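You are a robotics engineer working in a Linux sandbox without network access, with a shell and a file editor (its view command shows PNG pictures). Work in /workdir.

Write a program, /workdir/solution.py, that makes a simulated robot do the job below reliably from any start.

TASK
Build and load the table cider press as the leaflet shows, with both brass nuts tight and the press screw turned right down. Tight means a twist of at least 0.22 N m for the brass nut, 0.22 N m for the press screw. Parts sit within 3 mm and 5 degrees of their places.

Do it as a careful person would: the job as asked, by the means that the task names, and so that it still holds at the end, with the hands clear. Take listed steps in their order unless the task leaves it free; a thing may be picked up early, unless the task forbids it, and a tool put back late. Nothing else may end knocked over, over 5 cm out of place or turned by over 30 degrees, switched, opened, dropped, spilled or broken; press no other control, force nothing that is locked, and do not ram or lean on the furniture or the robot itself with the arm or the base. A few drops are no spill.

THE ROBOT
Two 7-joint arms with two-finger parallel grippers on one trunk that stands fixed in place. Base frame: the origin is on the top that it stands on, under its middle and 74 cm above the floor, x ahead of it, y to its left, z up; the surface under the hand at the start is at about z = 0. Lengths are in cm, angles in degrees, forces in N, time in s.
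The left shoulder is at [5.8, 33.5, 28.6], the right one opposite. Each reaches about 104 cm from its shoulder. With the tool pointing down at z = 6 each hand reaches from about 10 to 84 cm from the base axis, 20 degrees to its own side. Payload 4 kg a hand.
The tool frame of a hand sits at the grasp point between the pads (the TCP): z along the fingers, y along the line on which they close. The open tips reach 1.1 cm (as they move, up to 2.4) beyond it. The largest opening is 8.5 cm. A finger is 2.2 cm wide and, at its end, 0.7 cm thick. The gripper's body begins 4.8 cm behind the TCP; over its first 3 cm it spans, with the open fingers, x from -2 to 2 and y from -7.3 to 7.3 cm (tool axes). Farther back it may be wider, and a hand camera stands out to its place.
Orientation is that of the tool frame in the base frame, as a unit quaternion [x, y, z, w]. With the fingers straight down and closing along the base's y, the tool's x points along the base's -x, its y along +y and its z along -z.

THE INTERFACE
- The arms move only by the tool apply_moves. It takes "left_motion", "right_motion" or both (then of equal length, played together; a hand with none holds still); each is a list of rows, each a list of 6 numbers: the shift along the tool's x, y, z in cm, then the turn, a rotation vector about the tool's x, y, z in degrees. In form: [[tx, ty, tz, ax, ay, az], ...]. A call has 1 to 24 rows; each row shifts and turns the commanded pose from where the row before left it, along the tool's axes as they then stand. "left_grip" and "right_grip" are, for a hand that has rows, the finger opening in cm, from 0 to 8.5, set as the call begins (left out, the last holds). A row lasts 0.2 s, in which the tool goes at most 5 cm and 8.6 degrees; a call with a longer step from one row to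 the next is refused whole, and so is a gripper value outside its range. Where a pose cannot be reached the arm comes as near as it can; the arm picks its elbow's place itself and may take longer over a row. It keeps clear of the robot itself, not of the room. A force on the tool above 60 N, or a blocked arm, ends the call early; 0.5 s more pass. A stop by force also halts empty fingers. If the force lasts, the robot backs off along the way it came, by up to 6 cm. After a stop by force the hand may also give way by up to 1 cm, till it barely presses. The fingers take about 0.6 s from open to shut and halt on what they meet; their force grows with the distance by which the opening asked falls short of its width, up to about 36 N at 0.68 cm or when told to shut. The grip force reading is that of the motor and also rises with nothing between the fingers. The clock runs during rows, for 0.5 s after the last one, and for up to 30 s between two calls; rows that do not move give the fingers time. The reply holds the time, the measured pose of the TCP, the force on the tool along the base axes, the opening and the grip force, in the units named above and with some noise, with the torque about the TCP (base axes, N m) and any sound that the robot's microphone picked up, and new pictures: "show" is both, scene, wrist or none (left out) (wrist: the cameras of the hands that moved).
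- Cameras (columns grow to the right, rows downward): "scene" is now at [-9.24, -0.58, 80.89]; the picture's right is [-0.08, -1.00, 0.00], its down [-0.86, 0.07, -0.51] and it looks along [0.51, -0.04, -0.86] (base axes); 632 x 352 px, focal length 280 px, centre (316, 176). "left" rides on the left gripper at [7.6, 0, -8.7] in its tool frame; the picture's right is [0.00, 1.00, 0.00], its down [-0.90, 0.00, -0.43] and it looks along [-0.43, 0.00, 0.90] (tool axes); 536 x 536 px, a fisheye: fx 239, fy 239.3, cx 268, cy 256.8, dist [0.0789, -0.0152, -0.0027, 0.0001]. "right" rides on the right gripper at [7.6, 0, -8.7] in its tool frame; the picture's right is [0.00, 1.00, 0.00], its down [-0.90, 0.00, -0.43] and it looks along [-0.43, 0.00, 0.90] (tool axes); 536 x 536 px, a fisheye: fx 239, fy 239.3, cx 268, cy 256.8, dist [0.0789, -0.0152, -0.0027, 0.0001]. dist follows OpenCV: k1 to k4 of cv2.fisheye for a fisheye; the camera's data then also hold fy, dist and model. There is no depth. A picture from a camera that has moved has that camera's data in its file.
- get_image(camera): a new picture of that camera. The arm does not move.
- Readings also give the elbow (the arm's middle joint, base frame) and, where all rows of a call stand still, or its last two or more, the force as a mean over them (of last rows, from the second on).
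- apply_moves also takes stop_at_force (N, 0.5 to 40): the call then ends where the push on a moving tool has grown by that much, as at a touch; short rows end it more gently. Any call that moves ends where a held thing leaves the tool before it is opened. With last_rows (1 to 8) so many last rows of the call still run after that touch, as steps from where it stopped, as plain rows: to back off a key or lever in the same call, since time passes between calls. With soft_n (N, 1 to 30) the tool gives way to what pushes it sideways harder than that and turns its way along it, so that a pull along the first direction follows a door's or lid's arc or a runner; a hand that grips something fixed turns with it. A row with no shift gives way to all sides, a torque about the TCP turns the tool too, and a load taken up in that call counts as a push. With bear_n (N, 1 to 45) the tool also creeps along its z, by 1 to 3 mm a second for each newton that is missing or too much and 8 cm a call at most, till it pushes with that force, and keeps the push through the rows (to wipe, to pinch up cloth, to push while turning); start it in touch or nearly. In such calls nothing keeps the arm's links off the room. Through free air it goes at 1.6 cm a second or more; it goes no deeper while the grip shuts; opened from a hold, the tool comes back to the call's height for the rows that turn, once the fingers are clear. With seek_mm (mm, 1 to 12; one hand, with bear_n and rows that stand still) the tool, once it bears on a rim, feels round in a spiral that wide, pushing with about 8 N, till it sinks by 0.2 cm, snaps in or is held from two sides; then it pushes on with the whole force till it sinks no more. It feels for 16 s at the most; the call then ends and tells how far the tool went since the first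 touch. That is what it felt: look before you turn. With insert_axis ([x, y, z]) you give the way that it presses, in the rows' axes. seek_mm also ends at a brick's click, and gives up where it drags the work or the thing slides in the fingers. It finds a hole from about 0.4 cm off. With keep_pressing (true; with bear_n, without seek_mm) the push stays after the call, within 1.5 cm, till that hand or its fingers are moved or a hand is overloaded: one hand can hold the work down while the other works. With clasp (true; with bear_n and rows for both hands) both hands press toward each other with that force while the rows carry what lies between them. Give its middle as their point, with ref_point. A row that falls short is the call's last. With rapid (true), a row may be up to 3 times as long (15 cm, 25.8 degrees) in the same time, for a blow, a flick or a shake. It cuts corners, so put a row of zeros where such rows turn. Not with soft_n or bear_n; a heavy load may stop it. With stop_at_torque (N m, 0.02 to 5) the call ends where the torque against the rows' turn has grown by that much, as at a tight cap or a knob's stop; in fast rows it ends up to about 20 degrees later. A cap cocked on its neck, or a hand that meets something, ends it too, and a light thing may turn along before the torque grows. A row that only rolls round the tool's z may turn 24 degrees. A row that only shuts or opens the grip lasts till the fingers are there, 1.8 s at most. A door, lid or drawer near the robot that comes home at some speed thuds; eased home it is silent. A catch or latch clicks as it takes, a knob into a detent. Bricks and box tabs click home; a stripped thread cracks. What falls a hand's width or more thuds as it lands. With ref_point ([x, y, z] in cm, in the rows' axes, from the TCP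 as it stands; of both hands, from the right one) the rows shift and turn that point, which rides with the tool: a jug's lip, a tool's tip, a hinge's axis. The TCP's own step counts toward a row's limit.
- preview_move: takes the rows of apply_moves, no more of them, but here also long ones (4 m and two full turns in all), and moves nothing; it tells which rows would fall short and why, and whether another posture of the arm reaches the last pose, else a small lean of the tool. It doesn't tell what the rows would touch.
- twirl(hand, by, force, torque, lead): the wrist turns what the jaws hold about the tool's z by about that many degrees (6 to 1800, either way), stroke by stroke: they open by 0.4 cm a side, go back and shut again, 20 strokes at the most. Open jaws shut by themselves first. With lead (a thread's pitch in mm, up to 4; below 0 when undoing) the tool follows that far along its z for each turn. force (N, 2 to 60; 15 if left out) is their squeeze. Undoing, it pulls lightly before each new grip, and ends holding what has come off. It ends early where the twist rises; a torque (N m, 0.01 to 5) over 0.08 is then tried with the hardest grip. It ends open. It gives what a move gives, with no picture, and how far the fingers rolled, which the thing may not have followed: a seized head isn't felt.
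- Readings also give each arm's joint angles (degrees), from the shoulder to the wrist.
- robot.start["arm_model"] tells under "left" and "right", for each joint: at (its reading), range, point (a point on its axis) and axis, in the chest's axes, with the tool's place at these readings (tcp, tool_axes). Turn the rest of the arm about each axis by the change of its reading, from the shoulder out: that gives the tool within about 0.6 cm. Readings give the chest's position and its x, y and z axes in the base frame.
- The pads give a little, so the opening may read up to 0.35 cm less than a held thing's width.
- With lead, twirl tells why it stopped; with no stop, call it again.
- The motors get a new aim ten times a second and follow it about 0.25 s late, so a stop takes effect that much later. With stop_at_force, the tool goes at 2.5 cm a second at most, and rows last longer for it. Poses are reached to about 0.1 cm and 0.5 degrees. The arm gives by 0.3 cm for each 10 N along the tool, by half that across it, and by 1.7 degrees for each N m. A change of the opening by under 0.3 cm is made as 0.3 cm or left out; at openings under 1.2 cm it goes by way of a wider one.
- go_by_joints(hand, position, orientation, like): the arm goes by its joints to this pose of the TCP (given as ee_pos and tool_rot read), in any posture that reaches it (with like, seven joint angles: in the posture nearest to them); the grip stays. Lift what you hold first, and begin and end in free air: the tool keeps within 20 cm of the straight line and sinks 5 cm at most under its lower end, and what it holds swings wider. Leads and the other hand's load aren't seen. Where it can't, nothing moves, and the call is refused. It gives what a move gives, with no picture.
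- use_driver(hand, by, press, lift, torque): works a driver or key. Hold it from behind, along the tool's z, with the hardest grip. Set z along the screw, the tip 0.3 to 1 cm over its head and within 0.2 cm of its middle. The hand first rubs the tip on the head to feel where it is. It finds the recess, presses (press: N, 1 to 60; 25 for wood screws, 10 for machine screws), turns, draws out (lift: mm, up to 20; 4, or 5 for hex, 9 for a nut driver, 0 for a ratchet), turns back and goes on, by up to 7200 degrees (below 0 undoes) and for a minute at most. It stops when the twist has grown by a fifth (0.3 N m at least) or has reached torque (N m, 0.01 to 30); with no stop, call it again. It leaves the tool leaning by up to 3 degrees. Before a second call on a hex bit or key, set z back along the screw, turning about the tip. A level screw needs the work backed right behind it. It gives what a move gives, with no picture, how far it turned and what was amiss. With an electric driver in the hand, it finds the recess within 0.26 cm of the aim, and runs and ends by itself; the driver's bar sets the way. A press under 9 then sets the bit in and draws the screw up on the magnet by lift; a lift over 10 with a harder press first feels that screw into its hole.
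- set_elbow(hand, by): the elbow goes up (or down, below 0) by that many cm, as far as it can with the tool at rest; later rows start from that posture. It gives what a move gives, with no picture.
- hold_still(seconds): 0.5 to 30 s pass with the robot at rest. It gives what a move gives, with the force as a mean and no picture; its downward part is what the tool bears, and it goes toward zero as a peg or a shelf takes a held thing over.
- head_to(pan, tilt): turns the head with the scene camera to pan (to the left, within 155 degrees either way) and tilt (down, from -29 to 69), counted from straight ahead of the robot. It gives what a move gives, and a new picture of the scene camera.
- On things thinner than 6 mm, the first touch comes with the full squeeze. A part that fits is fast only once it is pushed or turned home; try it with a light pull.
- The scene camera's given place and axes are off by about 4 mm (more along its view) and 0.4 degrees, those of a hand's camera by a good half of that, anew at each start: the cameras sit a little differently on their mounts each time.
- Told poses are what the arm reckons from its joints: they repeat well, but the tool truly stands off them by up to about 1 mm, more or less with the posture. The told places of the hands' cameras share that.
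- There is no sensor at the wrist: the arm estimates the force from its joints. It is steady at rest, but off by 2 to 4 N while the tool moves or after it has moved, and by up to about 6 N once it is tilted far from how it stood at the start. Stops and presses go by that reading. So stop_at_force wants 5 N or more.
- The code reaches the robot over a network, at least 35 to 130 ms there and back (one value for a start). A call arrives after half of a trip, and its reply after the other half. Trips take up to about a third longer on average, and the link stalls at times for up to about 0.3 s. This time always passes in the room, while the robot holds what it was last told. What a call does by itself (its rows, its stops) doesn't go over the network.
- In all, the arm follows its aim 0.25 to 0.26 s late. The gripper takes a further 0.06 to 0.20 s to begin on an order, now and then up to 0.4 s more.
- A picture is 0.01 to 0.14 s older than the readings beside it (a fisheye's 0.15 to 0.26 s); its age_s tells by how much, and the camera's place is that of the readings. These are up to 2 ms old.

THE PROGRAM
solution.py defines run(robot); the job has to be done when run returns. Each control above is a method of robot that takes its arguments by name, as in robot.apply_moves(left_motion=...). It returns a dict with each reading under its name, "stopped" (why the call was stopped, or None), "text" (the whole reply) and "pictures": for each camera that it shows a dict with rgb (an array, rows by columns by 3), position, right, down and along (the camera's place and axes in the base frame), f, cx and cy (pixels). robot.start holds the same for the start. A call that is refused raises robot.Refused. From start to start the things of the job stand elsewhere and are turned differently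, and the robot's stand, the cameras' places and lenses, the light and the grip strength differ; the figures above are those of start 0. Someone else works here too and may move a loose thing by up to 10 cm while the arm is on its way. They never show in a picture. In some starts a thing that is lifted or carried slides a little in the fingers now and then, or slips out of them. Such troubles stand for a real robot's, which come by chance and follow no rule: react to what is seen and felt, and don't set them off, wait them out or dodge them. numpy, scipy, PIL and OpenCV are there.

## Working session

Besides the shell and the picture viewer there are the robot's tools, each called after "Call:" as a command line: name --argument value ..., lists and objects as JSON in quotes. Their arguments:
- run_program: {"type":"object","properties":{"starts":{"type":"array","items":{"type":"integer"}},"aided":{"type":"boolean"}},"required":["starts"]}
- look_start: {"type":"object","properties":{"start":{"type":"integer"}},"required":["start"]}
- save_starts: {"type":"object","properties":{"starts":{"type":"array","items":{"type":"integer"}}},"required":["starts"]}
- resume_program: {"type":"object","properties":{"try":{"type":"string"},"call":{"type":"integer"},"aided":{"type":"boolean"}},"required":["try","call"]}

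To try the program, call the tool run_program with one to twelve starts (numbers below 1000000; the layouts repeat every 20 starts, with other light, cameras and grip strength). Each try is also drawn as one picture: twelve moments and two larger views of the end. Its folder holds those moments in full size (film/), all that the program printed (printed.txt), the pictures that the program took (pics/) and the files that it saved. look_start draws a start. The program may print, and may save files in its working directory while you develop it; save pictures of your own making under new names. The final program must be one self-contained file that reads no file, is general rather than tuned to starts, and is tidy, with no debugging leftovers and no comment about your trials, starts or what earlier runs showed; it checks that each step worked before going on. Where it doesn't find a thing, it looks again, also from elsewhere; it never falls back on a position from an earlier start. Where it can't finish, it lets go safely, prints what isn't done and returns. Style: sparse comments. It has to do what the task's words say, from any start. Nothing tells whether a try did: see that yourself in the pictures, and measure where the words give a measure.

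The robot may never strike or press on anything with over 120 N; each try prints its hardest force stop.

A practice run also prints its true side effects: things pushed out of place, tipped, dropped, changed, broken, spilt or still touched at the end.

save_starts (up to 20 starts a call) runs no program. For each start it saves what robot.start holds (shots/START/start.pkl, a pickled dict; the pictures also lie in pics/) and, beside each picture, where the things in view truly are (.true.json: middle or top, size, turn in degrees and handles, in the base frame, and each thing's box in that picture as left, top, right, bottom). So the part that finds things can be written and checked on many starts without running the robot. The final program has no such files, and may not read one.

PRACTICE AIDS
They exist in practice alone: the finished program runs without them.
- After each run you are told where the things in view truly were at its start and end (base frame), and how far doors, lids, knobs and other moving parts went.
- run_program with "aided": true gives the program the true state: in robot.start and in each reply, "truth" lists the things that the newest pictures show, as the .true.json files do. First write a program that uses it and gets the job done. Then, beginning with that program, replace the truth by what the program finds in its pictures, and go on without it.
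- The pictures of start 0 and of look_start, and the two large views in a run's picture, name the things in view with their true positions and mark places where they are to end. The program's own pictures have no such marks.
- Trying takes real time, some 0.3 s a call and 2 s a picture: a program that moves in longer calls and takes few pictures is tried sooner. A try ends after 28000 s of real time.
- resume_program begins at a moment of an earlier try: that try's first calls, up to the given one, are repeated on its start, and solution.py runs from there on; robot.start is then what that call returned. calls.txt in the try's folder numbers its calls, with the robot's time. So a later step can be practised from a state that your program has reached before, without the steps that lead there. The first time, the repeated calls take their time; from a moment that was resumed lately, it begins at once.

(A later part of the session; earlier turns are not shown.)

Call:
run_program --starts '[102,104,84,110,107,75,106,86,101,103,78,89]' --aided true

```text
start 102: the program ran to its end; ended at 625 s after 328 calls; force stops 0; side effects: none; picture: runs/022_start102/film.png
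truly, at the start (base frame, cm): slotted foot ring middle [57.3, -27.6, 2.3], turned 135.0 degrees; press stave middle [33.0, 31.9, 6.2], turned 139.0 degrees; press stave middle [38.3, 9.7, 6.2], turned 60.0 degrees; press stave middle [11.6, 21.2, 6.2], turned 25.0 degrees; press stave middle [14.5, 22.3, 6.2], turned -133.0 degrees; press stave middle [19.5, 12.0, 6.2], turned -130.0 degrees; press stave middle [23.0, 9.6, 6.2], turned -67.0 degrees; press stave middle [32.5, 18.3, 6.2], turned 45.0 degrees; press stave middle [16.7, 27.6, 6.2], turned -67.0 degrees; press stave middle [13.4, 13.5, 6.2], turned -135.0 degrees; press stave middle [23.8, 25.5, 6.2], turned -110.0 degrees; top hoop middle [85.2, -25.6, 2.1], turned -180.0 degrees; apple pulp bag middle [68.5, -13.3, 5.2], turned 135.0 degrees; pressing plate middle [71.2, -45.2, 3.2], turned 0.0 degrees; cross beam middle [54.8, 3.9, 2.2], turned 135.0 degrees; washer middle [25.1, 33.6, 2.2], turned 135.0 degrees
truly, at the end (base frame, cm): slotted foot ring middle [42.8, -8.2, 4.7], turned 171.0 degrees; press stave middle [43.9, -14.7, 8.6], turned 99.0 degrees; press stave middle [48.6, -5.1, 8.6], turned 27.0 degrees; press stave middle [39.9, -14.1, 8.6], turned -116.0 degrees; press stave middle [36.3, -7.2, 8.6], turned 171.0 degrees; press stave middle [45.8, -2.3, 8.6], turned -117.0 degrees; press stave middle [47.5, -12.8, 8.6], turned -45.0 degrees; press stave middle [36.9, -11.3, 8.6], turned 27.0 degrees; press stave middle [41.8, -1.7, 8.6], turned -80.0 degrees; press stave middle [49.3, -9.1, 8.6], turned 171.0 degrees; press stave middle [38.1, -3.6, 8.6], turned 135.0 degrees; top hoop middle [42.7, -8.0, 13.0], turned 149.0 degrees; apple pulp bag middle [68.5, -13.3, 5.2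], turned 135.0 degrees; pressing plate middle [71.2, -45.2, 3.2], turned 0.0 degrees; cross beam middle [54.8, 3.9, 2.2], turned 135.0 degrees; washer middle [25.1, 33.6, 2.2], turned 135.0 degrees

start 104: the program ran to its end; ended at 700 s after 351 calls; force stops 0; side effects: none; picture: runs/022_start104/film.png
truly, at the start (base frame, cm): slotted foot ring middle [57.3, -27.6, 2.3], turned 135.0 degrees; press stave middle [37.2, 24.2, 6.2], turned -136.0 degrees; press stave middle [7.8, 11.2, 6.2], turned 174.0 degrees; press stave middle [14.4, 7.3, 6.2], turned -150.0 degrees; press stave middle [25.9, 21.2, 6.2], turned 3.0 degrees; press stave middle [16.8, 15.0, 6.2], turned -36.0 degrees; press stave middle [15.2, -6.3, 0.5], turned -47.0 degrees; press stave middle [31.1, 34.2, 6.2], turned -133.0 degrees; press stave middle [17.0, 9.9, 6.2], turned -135.0 degrees; press stave middle [12.9, 22.1, 6.2], turned 24.0 degrees; press stave middle [9.8, 17.1, 6.2], turned -135.0 degrees; top hoop middle [82.3, -28.3, 2.2], turned 134.0 degrees; apple pulp bag middle [69.2, -12.1, 5.2], turned -40.0 degrees; pressing plate middle [71.3, -47.6, 3.0], turned 13.0 degrees; cross beam middle [54.8, 3.9, 2.2], turned 135.0 degrees; washer middle [25.1, 33.6, 2.2], turned 135.0 degrees
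truly, at the end (base frame, cm): slotted foot ring middle [42.9, -8.1, 4.7], turned 171.0 degrees; press stave middle [37.0, -11.2, 8.6], turned -153.0 degrees; press stave middle [48.7, -5.1, 8.6], turned -153.0 degrees; press stave middle [39.9, -14.1, 8.6], turned -117.0 degrees; press stave middle [47.5, -12.8, 8.6], turned -45.0 degrees; press stave middle [41.8, -1.6, 8.6], turned -81.0 degrees; press stave middle [45.8, -2.3, 8.6], turned 63.0 degrees; press stave middle [36.3, -7.2, 8.6], turned 171.0 degrees; press stave middle [38.2, -3.4, 8.6], turned 136.0 degrees; press stave middle [43.9, -14.7, 8.6], turned -80.0 degrees; press stave middle [49.4, -9.1, 8.6], turned 171.0 degrees; top hoop middle [42.8, -8.1, 13.0], turned -167.0 degrees; apple pulp bag middle [69.2, -12.1, 5.2], turned -40.0 degrees; pressing plate middle [71.3, -47.6, 3.0], turned 13.0 degrees; cross beam middle [54.8, 3.9, 2.2], turned 135.0 degrees; washer middle [25.1, 33.6, 2.2], turned 135.0 degrees

start 84: the program ran to its end; ended at 951 s after 409 calls; force stops 0; side effects: none; picture: runs/022_start84/film.png
truly, at the start (base frame, cm): slotted foot ring middle [57.3, -27.6, 2.3], turned 135.0 degrees; press stave middle [37.2, 24.2, 6.2], turned -136.0 degrees; press stave middle [7.8, 11.2, 6.2], turned 174.0 degrees; press stave middle [14.4, 7.3, 6.2], turned -150.0 degrees; press stave middle [25.9, 21.2, 6.2], turned 3.0 degrees; press stave middle [16.8, 15.0, 6.2], turned -36.0 degrees; press stave middle [15.2, -6.3, 0.5], turned -47.0 degrees; press stave middle [31.1, 34.2, 6.2], turned -133.0 degrees; press stave middle [17.0, 9.9, 6.2], turned -135.0 degrees; press stave middle [12.9, 22.1, 6.2], turned 24.0 degrees; press stave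 middle [9.8, 17.1, 6.2], turned -135.0 degrees; top hoop middle [82.3, -28.3, 2.2], turned 134.0 degrees; apple pulp bag middle [69.2, -12.1, 5.2], turned -40.0 degrees; pressing plate middle [71.3, -47.6, 3.0], turned 13.0 degrees; cross beam middle [54.8, 3.9, 2.2], turned 135.0 degrees; washer middle [25.1, 33.6, 2.2], turned 135.0 degrees
truly, at the end (base frame, cm): slotted foot ring middle [42.9, -8.1, 4.7], turned 171.0 degrees; press stave middle [48.7, -5.1, 8.6], turned -153.0 degrees; press stave middle [37.0, -11.1, 8.6], turned -153.0 degrees; press stave middle [45.8, -2.2, 8.6], turned -117.0 degrees; press stave middle [47.5, -12.7, 8.6], turned -45.0 degrees; press stave middle [41.8, -1.6, 8.6], turned -81.0 degrees; press stave middle [44.0, -14.6, 8.6], turned 99.0 degrees; press stave middle [36.3, -7.1, 8.6], turned 171.0 degrees; press stave middle [38.2, -3.5, 8.6], turned 135.0 degrees; press stave middle [40.0, -14.0, 8.6], turned 63.0 degrees; press stave middle [49.4, -9.1, 8.6], turned 171.0 degrees; top hoop middle [82.3, -28.3, 2.2], turned 134.0 degrees; apple pulp bag middle [69.2, -12.1, 5.2], turned -40.0 degrees; pressing plate middle [71.3, -47.6, 3.0], turned 13.0 degrees; cross beam middle [54.8, 3.9, 2.2], turned 135.0 degrees; washer middle [25.1, 33.6, 2.2], turned 135.0 degrees
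Trying again: the jaws miss the stave
Trying again: the stave slipped out
Trying again: no way to take the stave where it was
Trying again: no way to take the stave where it was
Trying again: no way to take the stave where it was
Trying again: no way to take the stave where it was
Trying again: no way to take the stave where it was

start 110: the program ran to its end; ended at 668 s after 343 calls; force stops 0; side effects: none; picture: runs/022_start110/film.png
truly, at the start (base frame, cm): slotted foot ring middle [64.3, -20.5, 2.3], turned 135.0 degrees; press stave middle [21.9, 36.8, 6.2], turned 60.0 degrees; press stave middle [17.9, 32.9, 6.2], turned -30.0 degrees; press stave middle [26.2, 23.0, 6.2], turned -1.0 degrees; press stave middle [31.9, 28.4, 6.2], turned 158.0 degrees; press stave middle [19.4, 26.0, 6.2], turned -103.0 degrees; press stave middle [35.0, -13.0, 0.5], turned -150.0 degrees; press stave middle [40.7, 10.6, 6.2], turned 124.0 degrees; press stave middle [29.4, 31.3, 6.2], turned -75.0 degrees; press stave middle [20.4, 20.6, 6.2], turned -135.0 degrees; press stave middle [17.8, 18.1, 6.2], turned -3.0 degrees; top hoop middle [94.4, -23.6, 2.0], turned 77.0 degrees; apple pulp bag middle [75.5, -6.2, 5.2], turned 135.0 degrees; pressing plate middle [75.0, -35.9, 3.2], turned -14.0 degrees; cross beam middle [61.9, 11.0, 2.2], turned 135.0 degrees; washer middle [32.2, 40.7, 2.2], turned 135.0 degrees
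truly, at the end (base frame, cm): slotted foot ring middle [49.8, -1.1, 4.7], turned 170.0 degrees; press stave middle [43.9, -4.0, 8.6], turned 26.0 degrees; press stave middle [43.3, 0.1, 8.6], turned 170.0 degrees; press stave middle [54.5, -5.7, 8.6], turned -46.0 degrees; press stave middle [48.9, 5.4, 8.6], turned 98.0 degrees; press stave middle [55.7, 1.8, 8.6], turned -154.0 degrees; press stave middle [52.9, 4.7, 8.6], turned 62.0 degrees; press stave middle [50.8, -7.6, 8.6], turned -82.0 degrees; press stave middle [46.7, -6.9, 8.6], turned -118.0 degrees; press stave middle [45.2, 3.6, 8.6], turned 134.0 degrees; press stave middle [56.3, -2.2, 8.6], turned -10.0 degrees; top hoop middle [49.9, -1.1, 13.0], turned 112.0 degrees; apple pulp bag middle [75.5, -6.2, 5.2], turned 135.0 degrees; pressing plate middle [75.0, -35.9, 3.2], turned -14.0 degrees; cross beam middle [61.9, 11.0, 2.2], turned 135.0 degrees; washer middle [32.2, 40.7, 2.2], turned 135.0 degrees
Trying again: the stave slipped out

start 107: the program ran to its end; ended at 727 s after 370 calls; force stops 0; side effects: none; picture: runs/022_start107/film.png
truly, at the start (base frame, cm): slotted foot ring middle [57.3, -27.6, 2.3], turned 135.0 degrees; press stave middle [18.2, 32.0, 6.2], turned -15.0 degrees; press stave middle [28.1, 2.6, 6.2], turned 47.0 degrees; press stave middle [9.1, 14.1, 6.2], turned 54.0 degrees; press stave middle [15.5, 17.6, 6.2], turned -149.0 degrees; press stave middle [22.3, 23.3, 6.2], turned -15.0 degrees; press stave middle [18.2, -11.6, 0.5], turned -29.0 degrees; press stave middle [31.2, 19.3, 6.2], turned 39.0 degrees; press stave middle [20.6, 12.9, 6.2], turned 37.0 degrees; press stave middle [18.3, 25.3, 6.2], turned -140.0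 degrees; press stave middle [27.7, 26.7, 6.2], turned 110.0 degrees; top hoop middle [86.1, -27.2, 2.0], turned -31.0 degrees; apple pulp bag middle [68.5, -13.3, 5.2], turned 135.0 degrees; pressing plate middle [73.3, -45.7, 3.0], turned -73.0 degrees; cross beam middle [54.8, 3.9, 2.2], turned 135.0 degrees; washer middle [25.1, 33.6, 2.2], turned 135.0 degrees
truly, at the end (base frame, cm): slotted foot ring middle [42.8, -8.0, 4.7], turned 172.0 degrees; press stave middle [43.9, -14.5, 8.6], turned 100.0 degrees; press stave middle [37.0, -11.1, 8.6], turned 28.0 degrees; press stave middle [41.7, -1.5, 8.6], turned 100.0 degrees; press stave middle [36.3, -7.1, 8.6], turned 172.0 degrees; press stave middle [38.1, -3.4, 8.6], turned -44.0 degrees; press stave middle [39.9, -13.9, 8.6], turned -116.0 degrees; press stave middle [48.6, -4.9, 8.6], turned 28.0 degrees; press stave middle [49.3, -8.9, 8.6], turned -8.0 degrees; press stave middle [45.7, -2.1, 8.6], turned -116.0 degrees; press stave middle [47.6, -12.6, 8.6], turned 136.0 degrees; top hoop middle [42.8, -8.0, 13.0], turned -90.0 degrees; apple pulp bag middle [68.5, -13.3, 5.2], turned 135.0 degrees; pressing plate middle [73.3, -45.7, 3.0], turned -73.0 degrees; cross beam middle [54.8, 3.9, 2.2], turned 135.0 degrees; washer middle [25.1, 33.6, 2.2], turned 135.0 degrees
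Trying again: the foot ring is not where it was

start 75: the program ran to its end; ended at 709 s after 378 calls; force stops 0; side effects: none; picture: runs/022_start75/film.png
truly, at the start (base frame, cm): slotted foot ring middle [57.3, -27.6, 2.3], turned 135.0 degrees; press stave middle [22.4, 12.1, 6.2], turned 70.0 degrees; press stave middle [28.3, 19.5, 6.2], turned 97.0 degrees; press stave middle [10.7, 11.9, 6.2], turned -136.0 degrees; press stave middle [7.1, 14.3, 6.2], turned 49.0 degrees; press stave middle [23.3, 21.5, 6.2], turned 134.0 degrees; press stave middle [22.6, -2.7, 6.2], turned -7.0 degrees; press stave middle [24.1, 7.2, 6.2], turned -166.0 degrees; press stave middle [26.6, 26.7, 6.2], turned 42.0 degrees; press stave middle [13.3, 7.9, 6.2], turned 62.0 degrees; press stave middle [9.8, 17.1, 6.2], turned -135.0 degrees; top hoop middle [79.2, -26.1, 2.2], turned 135.0 degrees; apple pulp bag middle [68.5, -13.3, 5.2], turned 135.0 degrees; pressing plate middle [67.0, -41.8, 3.2], turned -143.0 degrees; cross beam middle [54.8, 3.9, 2.2], turned 135.0 degrees; washer middle [25.1, 33.6, 2.2], turned 135.0 degrees
truly, at the end (base frame, cm): slotted foot ring middle [42.7, -8.4, 4.7], turned 170.0 degrees; press stave middle [38.1, -3.7, 8.6], turned -45.0 degrees; press stave middle [39.6, -14.3, 8.6], turned 62.0 degrees; press stave middle [36.2, -7.3, 8.6], turned 171.0 degrees; press stave middle [43.7, -14.9, 8.6], turned -82.0 degrees; press stave middle [41.7, -1.9, 8.6], turned 98.0 degrees; press stave middle [47.3, -13.1, 8.6], turned -46.0 degrees; press stave middle [49.2, -9.5, 8.6], turned 170.0 degrees; press stave middle [48.6, -5.5, 8.6], turned 26.0 degrees; press stave middle [36.8, -11.4,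 8.6], turned 26.0 degrees; press stave middle [45.8, -2.6, 8.6], turned -118.0 degrees; top hoop middle [42.7, -8.5, 13.0], turned 150.0 degrees; apple pulp bag middle [68.5, -13.3, 5.2], turned 135.0 degrees; pressing plate middle [67.0, -41.8, 3.2], turned -143.0 degrees; cross beam middle [54.8, 3.9, 2.2], turned 135.0 degrees; washer middle [25.1, 33.6, 2.2], turned 135.0 degrees
Not done: foot ring, out of line

start 106: the program ran to its end; ended at 451 s after 205 calls; force stops 0; side effects: none; picture: runs/022_start106/film.png
truly, at the start (base frame, cm): slotted foot ring middle [57.3, -27.6, 2.3], turned 135.0 degrees; press stave middle [27.2, 7.2, 6.2], turned 163.0 degrees; press stave middle [19.7, 1.5, 6.2], turned -70.0 degrees; press stave middle [14.3, 19.0, 6.2], turned 90.0 degrees; press stave middle [12.6, 23.2, 6.2], turned 31.0 degrees; press stave middle [7.0, 14.6, 6.2], turned 33.0 degrees; press stave middle [43.8, 20.3, 6.2], turned 110.0 degrees; press stave middle [25.5, -1.2, 6.2], turned 98.0 degrees; press stave middle [19.0, 14.6, 6.2], turned 6.0 degrees; press stave middle [17.0, 26.9, 6.2], turned 4.0 degrees; press stave middle [32.2, 29.1, 6.2], turned -99.0 degrees; top hoop middle [79.2, -26.1, 2.2], turned 135.0 degrees; apple pulp bag middle [68.5, -13.3, 5.2], turned 135.0 degrees; pressing plate middle [66.4, -46.4, 3.2], turned -105.0 degrees; cross beam middle [54.8, 3.9, 2.2], turned 135.0 degrees; washer middle [25.1, 33.6, 2.2], turned 135.0 degrees
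truly, at the end (base frame, cm): slotted foot ring middle [57.3, -27.6, 2.3], turned 135.0 degrees; press stave middle [27.2, 7.2, 6.2], turned 163.0 degrees; press stave middle [19.7, 1.5, 6.2], turned -70.0 degrees; press stave middle [14.3, 19.0, 6.2], turned 90.0 degrees; press stave middle [12.6, 23.2, 6.2], turned 31.0 degrees; press stave middle [7.0, 14.6, 6.2], turned 33.0 degrees; press stave middle [43.8, 20.3, 6.2], turned 110.0 degrees; press stave middle [25.5, -1.2, 6.2], turned 98.0 degrees; press stave middle [19.0, 14.6, 6.2], turned 6.0 degrees; press stave middle [17.0, 26.9, 6.2], turned 4.0 degrees; press stave middle [32.2, 29.1, 6.2], turned -99.0 degrees; top hoop middle [79.2, -26.1, 2.2], turned 135.0 degrees; apple pulp bag middle [68.5, -13.3, 5.2], turned 135.0 degrees; pressing plate middle [66.4, -46.4, 3.2], turned -105.0 degrees; cross beam middle [42.7, -8.0, 17.8], turned 135.0 degrees; washer middle [35.0, -0.4, 19.0], turned 99.0 degrees
Trying again: the brass nut slipped out
Trying again: the jaws miss the brass nut

start 86: the program ran to its end; ended at 1922 s after 850 calls; force stops 0; side effects: none; picture: runs/022_start86/film.png
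truly, at the start (base frame, cm): slotted foot ring middle [57.3, -27.6, 2.3], turned 135.0 degrees; press stave middle [27.2, 7.2, 6.2], turned 163.0 degrees; press stave middle [19.7, 1.5, 6.2], turned -70.0 degrees; press stave middle [14.3, 19.0, 6.2], turned 90.0 degrees; press stave middle [12.6, 23.2, 6.2], turned 31.0 degrees; press stave middle [7.0, 14.6, 6.2], turned 33.0 degrees; press stave middle [43.8, 20.3, 6.2], turned 110.0 degrees; press stave middle [25.5, -1.2, 6.2], turned 98.0 degrees; press stave middle [19.0, 14.6, 6.2], turned 6.0 degrees; press stave middle [17.0, 26.9, 6.2], turned 4.0 degrees; press stave middle [32.2, 29.1, 6.2], turned -99.0 degrees; top hoop middle [79.2, -26.1, 2.2], turned 135.0 degrees; apple pulp bag middle [68.5, -13.3, 5.2], turned 135.0 degrees; pressing plate middle [66.4, -46.4, 3.2], turned -105.0 degrees; cross beam middle [54.8, 3.9, 2.2], turned 135.0 degrees; washer middle [25.1, 33.6, 2.2], turned 135.0 degrees
truly, at the end (base frame, cm): slotted foot ring middle [57.3, -27.6, 2.3], turned 135.0 degrees; press stave middle [27.2, 7.2, 6.2], turned 163.0 degrees; press stave middle [19.7, 1.5, 6.2], turned -70.0 degrees; press stave middle [14.3, 19.0, 6.2], turned 90.0 degrees; press stave middle [12.6, 23.2, 6.2], turned 31.0 degrees; press stave middle [7.0, 14.6, 6.2], turned 33.0 degrees; press stave middle [43.8, 20.3, 6.2], turned 110.0 degrees; press stave middle [25.5, -1.2, 6.2], turned 98.0 degrees; press stave middle [19.0, 14.6, 6.2], turned 6.0 degrees; press stave middle [17.0, 26.9, 6.2], turned 4.0 degrees; press stave middle [32.2, 29.1, 6.2], turned -99.0 degrees; top hoop middle [79.2, -26.1, 2.2], turned 135.0 degrees; apple pulp bag middle [68.5, -13.3, 5.2], turned 135.0 degrees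; pressing plate middle [66.4, -46.4, 3.2], turned -105.0 degrees; cross beam middle [42.7, -8.0, 17.8], turned 135.0 degrees; washer middle [35.0, -0.4, 19.0], turned 105.0 degrees
Trying again: the brass nut is not where it was
Trying again: the brass nut is not where it was
Trying again: the brass nut is not in its place
Trying again: no way to take the brass nut where it was
Trying again: no way to take the brass nut where it was
Trying again: no way to take the brass nut where it was
Trying again: a brass nut is not to be found
Trying again: a brass nut is not to be found
Trying again: a brass nut is not to be found
Trying again: no way to take the brass nut where it was
Trying again: no way to take the brass nut where it was
Trying again: no way to take the brass nut where it was
Trying again: no way to take the brass nut where it was
Trying again: the brass nut is not where it was
Trying again: the brass nut is not where it was
Trying again: the brass nut is not where it was
Trying again: a brass nut is not to be found
Trying again: a brass nut is not to be found
Trying again: a brass nut is not to be found
Trying again: a brass nut is not to be found
Stopping: the brass nut is not where it was
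Not done: foot ring, 0 of 1 in place
Not done: stave, 0 of 10 in place
Not done: top hoop, 0 of 1 in place
Not done: pulp bag, 0 of 1 in place
Not done: pressing plate, 0 of 1 in place
Not done: brass nut, 1 of 2 in place
Not done: press screw, 0 of 1 in place

start 101: the program ran to its end; ended at 1831 s after 997 calls; force stops 0; side effects: press stave1 on the floor; picture: runs/022_start101/film.png
truly, at the start (base frame, cm): slotted foot ring middle [62.5, -27.3, 2.3], turned -46.0 degrees; press stave middle [43.8, 28.7, 6.2], turned 37.0 degrees; press stave middle [39.7, 40.5, 6.2], turned -54.0 degrees; press stave middle [26.7, 18.6, 6.2], turned -25.0 degrees; press stave middle [26.8, 27.0, 6.2], turned -135.0 degrees; press stave middle [32.7, 29.6, 6.2], turned 129.0 degrees; press stave middle [39.3, 18.9, 6.2], turned -58.0 degrees; press stave middle [48.1, 29.1, 6.2], turned -73.0 degrees; press stave middle [19.3, 29.2, 6.2], turned -110.0 degrees; press stave middle [21.7, 23.7, 6.2], turned -25.0 degrees; press stave middle [25.8, 24.8, 6.2], turned 44.0 degrees; top hoop middle [89.3, -17.4, 2.2], turned -134.0 degrees; apple pulp bag middle [76.9, -4.6, 5.2], turned 33.0 degrees; pressing plate middle [77.2, -36.0, 3.2], turned -26.0 degrees; cross beam middle [61.9, 11.0, 2.2], turned 135.0 degrees; washer middle [32.2, 40.7, 2.2], turned 135.0 degrees
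truly, at the end (base frame, cm): slotted foot ring middle [62.5, -27.3, 2.3], turned -46.0 degrees; press stave middle [43.8, 28.7, 6.2], turned 37.0 degrees; press stave middle [71.9, 132.5, -73.5], turned -175.0 degrees; press stave middle [26.7, 18.6, 6.2], turned -25.0 degrees; press stave middle [26.8, 27.0, 6.2], turned -135.0 degrees; press stave middle [32.7, 29.6, 6.2], turned 129.0 degrees; press stave middle [39.3, 18.9, 6.2], turned -58.0 degrees; press stave middle [48.1, 29.1, 6.2], turned -73.0 degrees; press stave middle [19.3, 29.2, 6.2], turned -110.0 degrees; press stave middle [21.7, 23.7, 6.2], turned -25.0 degrees; press stave middle [25.8, 24.8, 6.2], turned 44.0 degrees; top hoop middle [89.3, -17.4, 2.2], turned -134.0 degrees; apple pulp bag middle [76.9, -4.6, 5.2], turned 33.0 degrees; pressing plate middle [77.2, -36.0, 3.2], turned -26.0 degrees; cross beam middle [49.9, -1.1, 17.8], turned 135.0 degrees; washer middle [42.1, 6.7, 19.0], turned 75.0 degrees
Trying again: no way to take the brass nut where it was
Trying again: no way to take the brass nut where it was
Trying again: no way to take the brass nut where it was
Trying again: the brass nut cannot be held in a way that fits
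Trying again: the brass nut cannot be held in a way that fits
Trying again: the brass nut cannot be held in a way that fits
Trying again: the brass nut cannot be held in a way that fits
Trying again: the brass nut cannot be held in a way that fits
Trying again: the brass nut cannot be held in a way that fits
Trying again: the brass nut cannot be held in a way that fits
Trying again: the brass nut cannot be held in a way that fits
Trying again: the brass nut cannot be held in a way that fits
Trying again: the brass nut cannot be held in a way that fits
Trying again: the brass nut cannot be held in a way that fits
Trying again: the brass nut cannot be held in a way that fits
Trying again: the brass nut cannot be held in a way that fits
Stopping: the brass nut cannot be held in a way that fits
Not done: foot ring, 0 of 1 in place
Not done: stave, 0 of 10 in place
Not done: top hoop, 0 of 1 in place
Not done: pulp bag, 0 of 1 in place
Not done: pressing plate, 0 of 1 in place
Not done: brass nut, 0 of 2 in place
Not done: press screw, 0 of 1 in place

start 103: the program ran to its end; ended at 1888 s after 904 calls; force stops 0; side effects: none; picture: runs/022_start103/film.png
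truly, at the start (base frame, cm): slotted foot ring middle [57.3, -27.6, 2.3], turned 135.0 degrees; press stave middle [10.4, 8.8, 6.2], turned -40.0 degrees; press stave middle [29.4, 34.7, 6.2], turned 35.0 degrees; press stave middle [13.9, 18.8, 6.2], turned 147.0 degrees; press stave middle [17.2, 17.5, 6.2], turned 100.0 degrees; press stave middle [19.4, 24.8, 6.2], turned 124.0 degrees; press stave middle [33.0, 21.2, 6.2], turned -41.0 degrees; press stave middle [46.8, 19.4, 6.2], turned 11.0 degrees; press stave middle [22.2, 21.7, 6.2], turned -44.0 degrees; press stave middle [9.9, 13.0, 6.2], turned -127.0 degrees; press stave middle [11.8, 21.7, 6.2], turned -55.0 degrees; top hoop middle [79.2, -26.1, 2.2], turned 135.0 degrees; apple pulp bag middle [68.5, -13.3, 5.2], turned 135.0 degrees; pressing plate middle [71.2, -43.4, 3.2], turned 57.0 degrees; cross beam middle [54.8, 3.9, 2.2], turned 135.0 degrees; washer middle [25.1, 33.6, 2.2], turned 135.0 degrees
truly, at the end (base frame, cm): slotted foot ring middle [57.3, -27.6, 2.3], turned 135.0 degrees; press stave middle [10.4, 8.8, 6.2], turned -40.0 degrees; press stave middle [29.4, 34.7, 6.2], turned 35.0 degrees; press stave middle [13.9, 18.8, 6.2], turned 147.0 degrees; press stave middle [17.2, 17.5, 6.2], turned 100.0 degrees; press stave middle [19.4, 24.8, 6.2], turned 124.0 degrees; press stave middle [33.0, 21.2, 6.2], turned -41.0 degrees; press stave middle [46.8, 19.4, 6.2], turned 11.0 degrees; press stave middle [22.2, 21.7, 6.2], turned -44.0 degrees; press stave middle [9.9, 13.0, 6.2], turned -127.0 degrees; press stave middle [11.8, 21.7, 6.2], turned -55.0 degrees; top hoop middle [79.2, -26.1, 2.2], turned 135.0 degrees; apple pulp bag middle [68.5, -13.3, 5.2], turned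 135.0 degrees; pressing plate middle [71.2, -43.4, 3.2], turned 57.0 degrees; cross beam middle [42.7, -8.0, 17.8], turned 135.0 degrees; washer middle [35.0, -0.3, 19.0], turned 105.0 degrees
Trying again: the brass nut cannot be held in a way that fits
Trying again: the brass nut cannot be held in a way that fits
Trying again: the brass nut cannot be held in a way that fits
Trying again: the brass nut cannot be held in a way that fits
Trying again: the brass nut cannot be held in a way that fits
Trying again: the brass nut cannot be held in a way that fits
Trying again: the brass nut cannot be held in a way that fits
Trying again: the brass nut cannot be held in a way that fits
Trying again: the brass nut cannot be held in a way that fits
Trying again: the brass nut cannot be held in a way that fits
Trying again: the brass nut cannot be held in a way that fits
Trying again: the brass nut cannot be held in a way that fits
Trying again: the brass nut cannot be held in a way that fits
Stopping: the brass nut cannot be held in a way that fits
Not done: foot ring, 0 of 1 in place
Not done: stave, 0 of 10 in place
Not done: top hoop, 0 of 1 in place
Not done: pulp bag, 0 of 1 in place
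Not done: pressing plate, 0 of 1 in place
Not done: brass nut, 0 of 2 in place
Not done: press screw, 0 of 1 in place

start 78: the program ran to its end; ended at 1880 s after 957 calls; force stops 0; side effects: none; picture: runs/022_start78/film.png
truly, at the start (base frame, cm): slotted foot ring middle [60.8, -24.0, 2.3], turned 135.0 degrees; press stave middle [14.2, 26.1, 1.7], turned -33.0 degrees; press stave middle [36.8, 34.8, 6.2], turned 13.0 degrees; press stave middle [33.6, 25.8, 6.2], turned 141.0 degrees; press stave middle [29.1, 24.2, 6.2], turned 26.0 degrees; press stave middle [18.8, 21.1, 6.2], turned -144.0 degrees; press stave middle [34.4, 21.4, 6.2], turned -38.0 degrees; press stave middle [50.3, 21.8, 6.2], turned -65.0 degrees; press stave middle [20.5, 13.4, 6.2], turned -135.0 degrees; press stave middle [20.9, 17.3, 6.2], turned 89.0 degrees; press stave middle [12.7, 16.1, 6.2], turned 27.0 degrees; top hoop middle [86.3, -26.9, 2.2], turned 14.0 degrees; apple pulp bag middle [75.2, -10.3, 5.2], turned -42.0 degrees; pressing plate middle [73.1, -42.6, 3.2], turned -132.0 degrees; cross beam middle [58.3, 7.4, 2.2], turned 135.0 degrees; washer middle [28.6, 37.1, 2.2], turned 135.0 degrees
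truly, at the end (base frame, cm): slotted foot ring middle [60.8, -24.0, 2.3], turned 135.0 degrees; press stave middle [14.2, 26.1, 1.7], turned -27.0 degrees; press stave middle [36.8, 34.8, 6.2], turned 13.0 degrees; press stave middle [33.6, 25.8, 6.2], turned 141.0 degrees; press stave middle [29.1, 24.2, 6.2], turned 26.0 degrees; press stave middle [18.8, 21.1, 6.2], turned -144.0 degrees; press stave middle [34.4, 21.4, 6.2], turned -38.0 degrees; press stave middle [50.3, 21.9, 6.2], turned -65.0 degrees; press stave middle [20.5, 13.4, 6.2], turned -135.0 degrees; press stave middle [20.9, 17.3, 6.2], turned 89.0 degrees; press stave middle [12.7, 16.1, 6.2], turned 27.0 degrees; top hoop middle [86.3, -26.9, 2.2], turned 14.0 degrees; apple pulp bag middle [75.2, -10.3, 5.2], turned -42.0 degrees; pressing plate middle [73.1, -42.6, 3.2], turned -132.0 degrees; cross beam middle [46.3, -4.5, 17.8], turned 135.0 degrees; washer middle [54.1, -12.3, 19.0], turned 82.0 degrees
Trying again: the brass nut cannot be held in a way that fits
Trying again: the brass nut cannot be held in a way that fits
Trying again: the brass nut cannot be held in a way that fits
Trying again: the brass nut cannot be held in a way that fits
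Trying again: the brass nut cannot be held in a way that fits
Trying again: the brass nut cannot be held in a way that fits
Trying again: the brass nut cannot be held in a way that fits
Trying again: the brass nut cannot be held in a way that fits
Trying again: the brass nut cannot be held in a way that fits
Trying again: the brass nut cannot be held in a way that fits
Trying again: the brass nut cannot be held in a way that fits
Trying again: the brass nut cannot be held in a way that fits
Trying again: the brass nut cannot be held in a way that fits
Trying again: the brass nut cannot be held in a way that fits
Stopping: the brass nut cannot be held in a way that fits
Not done: foot ring, 0 of 1 in place
Not done: stave, 0 of 10 in place
Not done: top hoop, 0 of 1 in place
Not done: pulp bag, 0 of 1 in place
Not done: pressing plate, 0 of 1 in place
Not done: brass nut, 0 of 2 in place
Not done: press screw, 0 of 1 in place

start 89: the program ran to its end; ended at 1846 s after 1074 calls; force stops 0; side effects: none; picture: runs/022_start89/film.png
truly, at the start (base frame, cm): slotted foot ring middle [54.4, -34.1, 2.3], turned 47.0 degrees; press stave middle [35.9, -17.8, 6.2], turned 30.0 degrees; press stave middle [25.7, -3.5, 6.2], turned -16.0 degrees; press stave middle [18.1, 27.3, 6.2], turned 58.0 degrees; press stave middle [12.9, 18.7, 6.2], turned -108.0 degrees; press stave middle [34.6, 28.7, 6.2], turned 6.0 degrees; press stave middle [10.3, 2.0, 1.1], turned 45.0 degrees; press stave middle [13.9, 37.8, 0.5], turned -173.0 degrees; press stave middle [25.2, 22.9, 6.2], turned 80.0 degrees; press stave middle [20.7, 12.4, 6.2], turned 95.0 degrees; press stave middle [5.2, 16.4, 6.2], turned -138.0 degrees; top hoop middle [84.6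, -32.1, 2.2], turned -112.0 degrees; apple pulp bag middle [71.8, -10.8, 5.2], turned 108.0 degrees; pressing plate middle [67.1, -44.5, 3.2], turned 134.0 degrees; cross beam middle [54.8, 3.9, 2.2], turned 135.0 degrees; washer middle [25.1, 33.6, 2.2], turned 135.0 degrees
truly, at the end (base frame, cm): slotted foot ring middle [54.4, -34.1, 2.3], turned 47.0 degrees; press stave middle [35.9, -17.8, 6.2], turned 30.0 degrees; press stave middle [25.7, -3.5, 6.2], turned -16.0 degrees; press stave middle [18.1, 27.3, 6.2], turned 58.0 degrees; press stave middle [12.9, 18.7, 6.2], turned -108.0 degrees; press stave middle [34.6, 28.7, 6.2], turned 6.0 degrees; press stave middle [10.3, 2.0, 1.1], turned 45.0 degrees; press stave middle [13.9, 37.8, 0.5], turned -173.0 degrees; press stave middle [25.2, 22.9, 6.2], turned 80.0 degrees; press stave middle [20.7, 12.4, 6.2], turned 95.0 degrees; press stave middle [5.2, 16.4, 6.2], turned -138.0 degrees; top hoop middle [84.6, -32.1, 2.2], turned -112.0 degrees; apple pulp bag middle [71.8, -10.8, 5.2], turned 108.0 degrees; pressing plate middle [67.1, -44.4, 3.2], turned 134.0 degrees; cross beam middle [42.8, -8.0, 17.8], turned 135.0 degrees; washer middle [34.9, -0.3, 19.0], turned 96.0 degrees
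Trying again: the brass nut cannot be held in a way that fits
Trying again: the brass nut cannot be held in a way that fits
Trying again: the brass nut cannot be held in a way that fits
Trying again: the brass nut cannot be held in a way that fits
Trying again: the brass nut cannot be held in a way that fits
Trying again: the brass nut cannot be held in a way that fits
Trying again: the brass nut cannot be held in a way that fits
Trying again: the brass nut cannot be held in a way that fits
Trying again: the brass nut cannot be held in a way that fits
Trying again: the brass nut cannot be held in a way that fits
Trying again: the brass nut cannot be held in a way that fits
Trying again: the brass nut cannot be held in a way that fits
Trying again: the brass nut cannot be held in a way that fits
Trying again: the brass nut cannot be held in a way that fits
Trying again: the brass nut cannot be held in a way that fits
Trying again: the brass nut cannot be held in a way that fits
Stopping: the brass nut cannot be held in a way that fits
Not done: foot ring, 0 of 1 in place
Not done: stave, 0 of 10 in place
Not done: top hoop, 0 of 1 in place
Not done: pulp bag, 0 of 1 in place
Not done: pressing plate, 0 of 1 in place
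Not done: brass nut, 0 of 2 in place
Not done: press screw, 0 of 1 in place
```

```bash
cd /workdir; for s in 102 104 84 110 107 75; do echo == $s; grep -E "RING est|true staves|DRAG|TRUED|   true" runs/022_start$s/log.txt | cut -c1-200; done
```

```text
== 102
[253 482] RING est [ 0.09 -0.95] 0.34 base [ 42.8   -8.09   1.2   -0.     0.   135.3 ]
[253 482]    true staves vs est base [-0.03 -0.63  0.28] each [1.1 0.7 0.6 0.2 1.  1.1 0.6 0.4 1.2 1. ]
[253 482]    true [('slotted foot ring', [42.9, -8.0, 4.7], None, 0)]
[253 482] TRUED
[253 482] RING est [ 0.09 -0.95] 0.34 base [ 42.8   -8.09   1.2   -0.     0.   135.3 ]
[253 482]    true staves vs est base [-0.03 -0.63  0.28] each [1.1 0.7 0.6 0.2 1.  1.1 0.6 0.4 1.2 1. ]
[253 482]    true [('slotted foot ring', [42.9, -8.0, 4.7], None, 0)]
[253 482] DRAG right [ 44.02 -14.52   8.6 ] [ 0.59  0.11 -0.  ]
[267 508] RING est [-0.3  -0.83] 2.21 base [ 42.79  -8.06   1.2   -0.     0.   135.33]
[267 508]    true staves vs est base [-0.77 -0.52  2.02] each [4.4 1.4 3.1 2.4 0.8 3.  2.7 1.3 2.7 2. ]
[267 508]    true [('slotted foot ring', [42.9, -8.1, 4.7], None, 0)]
[267 508] DRAG right [ 44.24 -14.48   8.6 ] [-0.33 -0.08 -0.  ]
[279 528] RING est [ 0.08 -0.3 ] 1.72 base [ 42.81  -8.06   1.2   -0.     0.   135.31]
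[279 528]    true staves vs est base [-0.31  0.28  1.54] each [1.3 1.5 2.1 2.4 1.8 1.4 2.2 1.5 1.7 2.2]
[279 528]    true [('slotted foot ring', [42.8, -8.1, 4.7], None, 0)]
[279 528] DRAG left [ 47.64 -12.45   8.6 ] [-0.15 -0.17 -0.  ]
[291 554] RING est [0.34 0.69] 1.03 base [ 42.86  -8.17   1.2   -0.     0.   135.13]
[291 554]    true staves vs est base [1.18 0.72 1.16] each [0.9 2.9 0.4 2.  2.6 1.9 1.5 2.2 2.1 2. ]
[291 554]    true [('slotted foot ring', [42.7, -8.1, 4.7], None, 0)]
[291 554] DRAG left [41.61 -1.73  8.6 ] [ 0.19  0.04 -0.  ]
[302 572] RING est [-0.65  0.45] 0.5 base [ 42.85  -8.18   1.2    0.     0.   135.17]
[302 572]    true staves vs est base [0.06 0.42 0.52] each [0.1 1.4 0.4 1.4 0.4 0.4 1.1 0.4 1.2 1.1]
[302 572]    true [('slotted foot ring', [42.8, -8.2, 4.7], None, 0)]
[302 572] TRUED
[328 625] RING est [-0.65  0.45] 0.5 base [ 42.77  -7.98   1.2   -0.     0.   135.11]
[328 625]    true staves vs est base [-1.76  1.16  0.45] each [2.2 1.3 2.6 2.4 2.1 1.7 3.1 2.5 1.  2.7]
[328 625]    true [('slotted foot ring', [42.8, -8.2, 4.7], None, 0)]
== 104
[277 552] RING est [-0.09 -0.45] 0.31 base [ 42.9   -8.19   1.2   -0.    -0.   135.03]
[277 552]    true staves vs est base [ 0.88 -0.37  0.35] each [0.9 0.9 0.7 1.7 0.9 1.4 1.  1.3 1.3 1.2]
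[277 552]    true [('slotted foot ring', [42.9, -8.1, 4.7], None, 0)]
[277 552] TRUED
[277 552] RING est [-0.09 -0.45] 0.31 base [ 42.9   -8.19   1.2   -0.    -0.   135.03]
[277 552]    true staves vs est base [ 0.88 -0.37  0.35] each [0.9 0.9 0.7 1.7 0.9 1.4 1.  1.3 1.3 1.2]
[277 552]    true [('slotted foot ring', [42.9, -8.1, 4.7], None, 0)]
[277 552] DRAG left [41.82 -1.62  8.6 ] [-0.59 -0.1   0.  ]
[284 567] RING est [1.66 1.98] 0.31 base [ 42.9   -8.19   1.2   -0.    -0.   135.03]
[284 567]    true staves vs est base [ 0.88 -0.37  0.35] each [0.9 0.9 0.7 1.7 0.9 1.4 1.  1.3 1.3 1.2]
[284 567]    true [('slotted foot ring', [42.9, -8.1, 4.7], None, 0)]
[284 567] DRAG left [49.18 -9.19  8.6 ] [ 0.09  0.59 -0.  ]
[295 586] RING est [ 0.83 -0.29] 2.17 base [ 42.85  -8.2    1.2   -0.    -0.   135.07]
[295 586]    true staves vs est base [ 2.15 -0.42  1.82] each [0.8 4.6 0.9 2.7 3.6 4.1 1.3 2.8 2.4 4.3]
[295 586]    true [('slotted foot ring', [42.7, -8.0, 4.7], None, 0)]
[295 586] DRAG left [48.69 -4.87  8.6 ] [ 0.16 -0.3  -0.  ]
[306 607] RING est [-0.23 -0.66] 1.77 base [ 42.87  -8.19   1.2   -0.    -0.   135.05]
[306 607]    true staves vs est base [ 1.05 -0.71  1.56] each [0.1 2.  1.4 3.  2.5 2.7 0.6 2.1 2.8 3.2]
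[306 607]    true [('slotted foot ring', [42.9, -8.1, 4.7], None, 0)]
[306 607] DRAG left [ 44.25 -14.61   8.6 ] [-0.26 -0.07 -0.  ]
[318 630] RING est [-0.04  0.89] 1.03 base [ 42.9   -8.19   1.2   -0.    -0.   135.03]
[318 630]    true staves vs est base [1.23 0.99 0.87] each [1.6 2.  0.3 0.8 2.7 3.1 1.8 2.4 1.3 1.6]
[318 630]    true [('slotted foot ring', [42.7, -8.2, 4.7], None, 0)]
[318 630] DRAG left [38.06 -3.73  8.6 ] [ 0.14  0.15 -0.  ]
[329 650] RING est [-0.5   0.24] 0.68 base [ 42.89  -8.19   1.2   -0.    -0.   135.08]
[329 650]    true staves vs est base [0.53 0.01 0.23] each [0.1 1.1 0.3 0.8 0.8 0.8 0.8 1.3 0.3 1.1]
[329 650]    true [('slotted foot ring', [42.9, -8.1, 4.7], None, 0)]
[329 650] TRUED
[351 700] RING est [-0.5   0.24] 0.68 base [ 42.81  -8.03   1.2   -0.    -0.   134.8 ]
[351 700]    true staves vs est base [-1.13  0.6   0.51] each [2.1 0.5 2.3 1.  1.  1.5 2.3 0.7 1.7 0.7]
[351 700]    true [('slotted foot ring', [42.9, -8.1, 4.7], None, 0)]
== 84
[409 951] RING est [-0.4  -0.83] 0.31 base [ 42.85  -8.17   1.2   -0.     0.   135.11]
[409 951]    true staves vs est base [ 0.34 -0.61  0.33] each [0.6 0.8 0.9 1.3 0.5 1.3 0.6 0.3 1.4 0.9]
[409 951]    true [('slotted foot ring', [42.9, -8.1, 4.7], None, 0)]
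[409 951] TRUED
== 110
[288 559] RING est [-0.37 -0.82] 0.7 base [ 49.91  -1.07   1.2    0.     0.   134.87]
[288 559]    true staves vs est base [ 0.21 -0.71  0.94] each [0.8 0.7 2.  1.1 1.9 1.  1.9 1.1 0.6 1.4]
[288 559]    true [('slotted foot ring', [49.9, -1.0, 4.7], None, 0)]
[288 559] TRUED
[288 559] RING est [-0.37 -0.82] 0.7 base [ 49.91  -1.07   1.2    0.     0.   134.87]
[288 559]    true staves vs est base [ 0.21 -0.71  0.94] each [0.8 0.7 2.  1.1 1.9 1.  1.9 1.1 0.6 1.4]
[288 559]    true [('slotted foot ring', [49.9, -1.0, 4.7], None, 0)]
[288 559] DRAG left [48.93  5.45  8.6 ] [ 0.59  0.09 -0.  ]
[295 573] RING est [-2.14 -3.24] 0.7 base [ 49.91  -1.07   1.2    0.     0.   134.87]
[295 573]    true staves vs est base [ 0.21 -0.71  0.94] each [0.8 0.7 2.  1.1 1.9 1.  1.9 1.1 0.6 1.4]
[295 573]    true [('slotted foot ring', [49.9, -1.0, 4.7], None, 0)]
[295 573] DRAG left [51.66 -7.48  8.6 ] [-0.58 -0.16  0.  ]
[308 596] RING est [0.02 0.74] -1.11 base [ 49.95  -1.07   1.2    0.     0.   134.89]
[308 596]    true staves vs est base [ 0.67  1.57 -0.99] each [1.7 1.3 2.6 0.6 1.8 1.2 3.9 2.4 0.9 2.5]
[308 596]    true [('slotted foot ring', [49.8, -1.1, 4.7], None, 0)]
[308 596] DRAG left [54.44 -5.83  8.6 ] [ 0.15  0.14 -0.  ]
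[319 615] RING est [0.06 0.29] -0.67 base [ 49.93  -1.06   1.2    0.    -0.   134.91]
[319 615]    true staves vs est base [ 0.56  1.06 -0.56] each [1.6 1.2 1.  0.7 1.8 1.3 1.6 2.3 0.8 1.8]
[319 615]    true [('slotted foot ring', [49.8, -1.1, 4.7], None, 0)]
[319 615] TRUED
[343 668] RING est [0.06 0.29] -0.67 base [ 49.83  -1.11   1.2    0.    -0.   135.29]
[343 668]    true staves vs est base [ 0.28 -0.12 -1.02] each [1.5 2.1 0.6 1.3 1.2 1.3 1.  1.9 0.9 1.1]
[343 668]    true [('slotted foot ring', [49.8, -1.1, 4.7], None, 0)]
== 107
[335 658] RING est [ 0.09 -0.47] -0.41 base [ 42.8   -7.99   1.2   -0.    -0.   134.98]
[335 658]    true staves vs est base [-0.67  0.19 -0.3 ] each [0.3 0.2 0.4 0.5 1.  0.3 1.1 1.1 1.4 1.5]
[335 658]    true [('slotted foot ring', [42.8, -8.0, 4.7], None, 0)]
[335 658] TRUED
[335 658] RING est [ 0.09 -0.47] -0.41 base [ 42.8   -7.99   1.2   -0.    -0.   134.98]
[335 658]    true staves vs est base [-0.67  0.19 -0.3 ] each [0.3 0.2 0.4 0.5 1.  0.3 1.1 1.1 1.4 1.5]
[335 658]    true [('slotted foot ring', [42.8, -8.0, 4.7], None, 0)]
[335 658] DRAG right [49.36 -8.98  8.6 ] [ 0.09  0.59 -0.  ]
[347 681] RING est [ 0.63 -0.64] 0.61 base [ 42.86  -8.03   1.2   -0.    -0.   134.99]
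[347 681]    true staves vs est base [0.54 0.18 0.93] each [0.5 0.8 1.3 1.2 1.  0.4 1.9 1.8 1.6 1.2]
[347 681]    true [('slotted foot ring', [42.8, -8.0, 4.7], None, 0)]
[347 681] TRUED
[370 727] RING est [ 0.63 -0.64] 0.61 base [ 42.77  -7.98   1.2   -0.    -0.   135.18]
[370 727]    true staves vs est base [-0.47 -0.16  0.74] each [0.8 1.5 0.4 1.4 0.8 1.2 0.7 0.9 0.4 1.6]
[370 727]    true [('slotted foot ring', [42.8, -8.0, 4.7], None, 0)]
== 75
[269 491] RING est [-0.45  0.3 ] 0.15 base [ 42.79  -8.17   1.2    0.     0.   135.28]
[269 491]    true staves vs est base [ 0.09 -0.55  0.08] each [0.2 0.6 0.7 0.9 0.6 0.2 1.1 0.6 0.8 0.8]
[269 491]    true [('slotted foot ring', [42.8, -8.1, 4.7], None, 0)]
[269 491] TRUED
[269 491] RING est [-0.45  0.3 ] 0.15 base [ 42.79  -8.17   1.2    0.     0.   135.28]
[269 491]    true staves vs est base [ 0.09 -0.55  0.08] each [0.2 0.6 0.7 0.9 0.6 0.2 1.1 0.6 0.8 0.8]
[269 491]    true [('slotted foot ring', [42.8, -8.1, 4.7], None, 0)]
[269 491] DRAG right [ 36.97 -11.23   8.6 ] [ 0.28 -0.53  0.  ]
[276 506] RING est [-3.31  1.2 ] 0.15 base [ 42.79  -8.17   1.2    0.     0.   135.28]
[276 506]    true staves vs est base [ 0.09 -0.55  0.08] each [0.2 0.6 0.7 0.9 0.6 0.2 1.1 0.6 0.8 0.8]
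[276 506]    true [('slotted foot ring', [42.8, -8.1, 4.7], None, 0)]
[276 506] DRAG right [45.87 -2.53  8.6 ] [-0.53  0.29  0.  ]
[287 524] RING est [0.07 1.11] 2.15 base [ 42.82  -8.14   1.2    0.     0.   135.27]
[287 524]    true staves vs est base [0.55 0.69 2.28] each [3.1 2.2 2.8 1.3 3.6 2.1 2.5 2.8 2.4 4.1]
[287 524]    true [('slotted foot ring', [42.7, -8.1, 4.7], None, 0)]
[287 524] DRAG left [37.89 -3.81  8.6 ] [ 0.25  0.25 -0.  ]
[300 553] RING est [-0.02  4.53] 3.41 base [ 42.88  -8.27   1.2    0.     0.   134.46]
[300 553]    true staves vs est base [0.68 3.71 3.52] each [7.1 3.9 7.3 1.8 7.6 0.8 3.3 5.1 6.2 7.4]
[300 553]    true [('slotted foot ring', [42.6, -8.5, 4.7], None, 0)]
[300 553] DRAG left [37.68 -4.23  8.6 ] [ 0.59  0.6  -0.  ]
[311 576] RING est [-1.01  2.97] 0.59 base [ 42.84  -8.26   1.2    0.     0.   134.53]
[311 576]    true staves vs est base [-0.43  2.23  1.02] each [3.2 2.8 3.5 1.1 3.1 1.5 1.6 2.6 2.9 2.7]
[311 576]    true [('slotted foot ring', [42.7, -8.5, 4.7], None, 0)]
[311 576] DRAG left [36.22 -7.47  8.6 ] [ 0.15  0.35 -0.  ]
[322 596] RING est [-0.08  2.86] 0.2 base [ 42.87  -8.31   1.2    0.     0.   134.54]
[322 596]    true staves vs est base [0.5  2.07 0.52] each [3.1 1.9 2.4 1.7 2.3 1.3 1.8 2.8 2.2 2.6]
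[322 596]    true [('slotted foot ring', [42.7, -8.4, 4.7], None, 0)]
[322 596] DRAG left [38.04 -3.9   8.6 ] [ 0.21  0.22 -0.  ]
[333 618] RING est [-0.63  2.9 ] -0.12 base [ 42.85  -8.28   1.2    0.     0.   134.58]
[333 618]    true staves vs est base [0.01 2.02 0.07] each [1.7 2.  1.8 1.7 2.2 1.5 2.2 2.3 2.3 2.6]
[333 618]    true [('slotted foot ring', [42.7, -8.4, 4.7], None, 0)]
[333 618] DRAG left [49.27 -9.59  8.6 ] [ 0.16  0.26 -0.  ]
[344 640] RING est [-0.21  2.79] 0.04 base [ 42.86  -8.34   1.2    0.     0.   134.61]
[344 640]    true staves vs est base [0.49 1.64 0.21] each [1.4 1.6 2.  1.5 1.9 1.1 1.7 2.  1.9 2.3]
[344 640]    true [('slotted foot ring', [42.7, -8.4, 4.7], None, 0)]
[344 640] DRAG left [38.05 -3.92  8.6 ] [ 0.19  0.21 -0.  ]
[356 664] RING est [-0.66  2.05] -0.76 base [ 42.79  -8.33   1.2    0.     0.   135.  ]
[356 664]    true staves vs est base [-0.02  1.22 -0.49] each [0.4 1.3 0.8 1.4 1.1 1.9 1.8 1.8 1.3 1.5]
[356 664]    true [('slotted foot ring', [42.7, -8.4, 4.7], None, 0)]
[356 664] TRUED
[378 708] RING est [-0.66  2.05] -0.76 base [ 42.6   -8.48   1.2    0.     0.   136.24]
[378 708]    true staves vs est base [-0.32 -1.1  -1.8 ] each [3.4 1.8 3.2 1.  2.8 0.9 1.4 2.4 2.  3.4]
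[378 708]    true [('slotted foot ring', [42.7, -8.4, 4.7], None, 0)]
```

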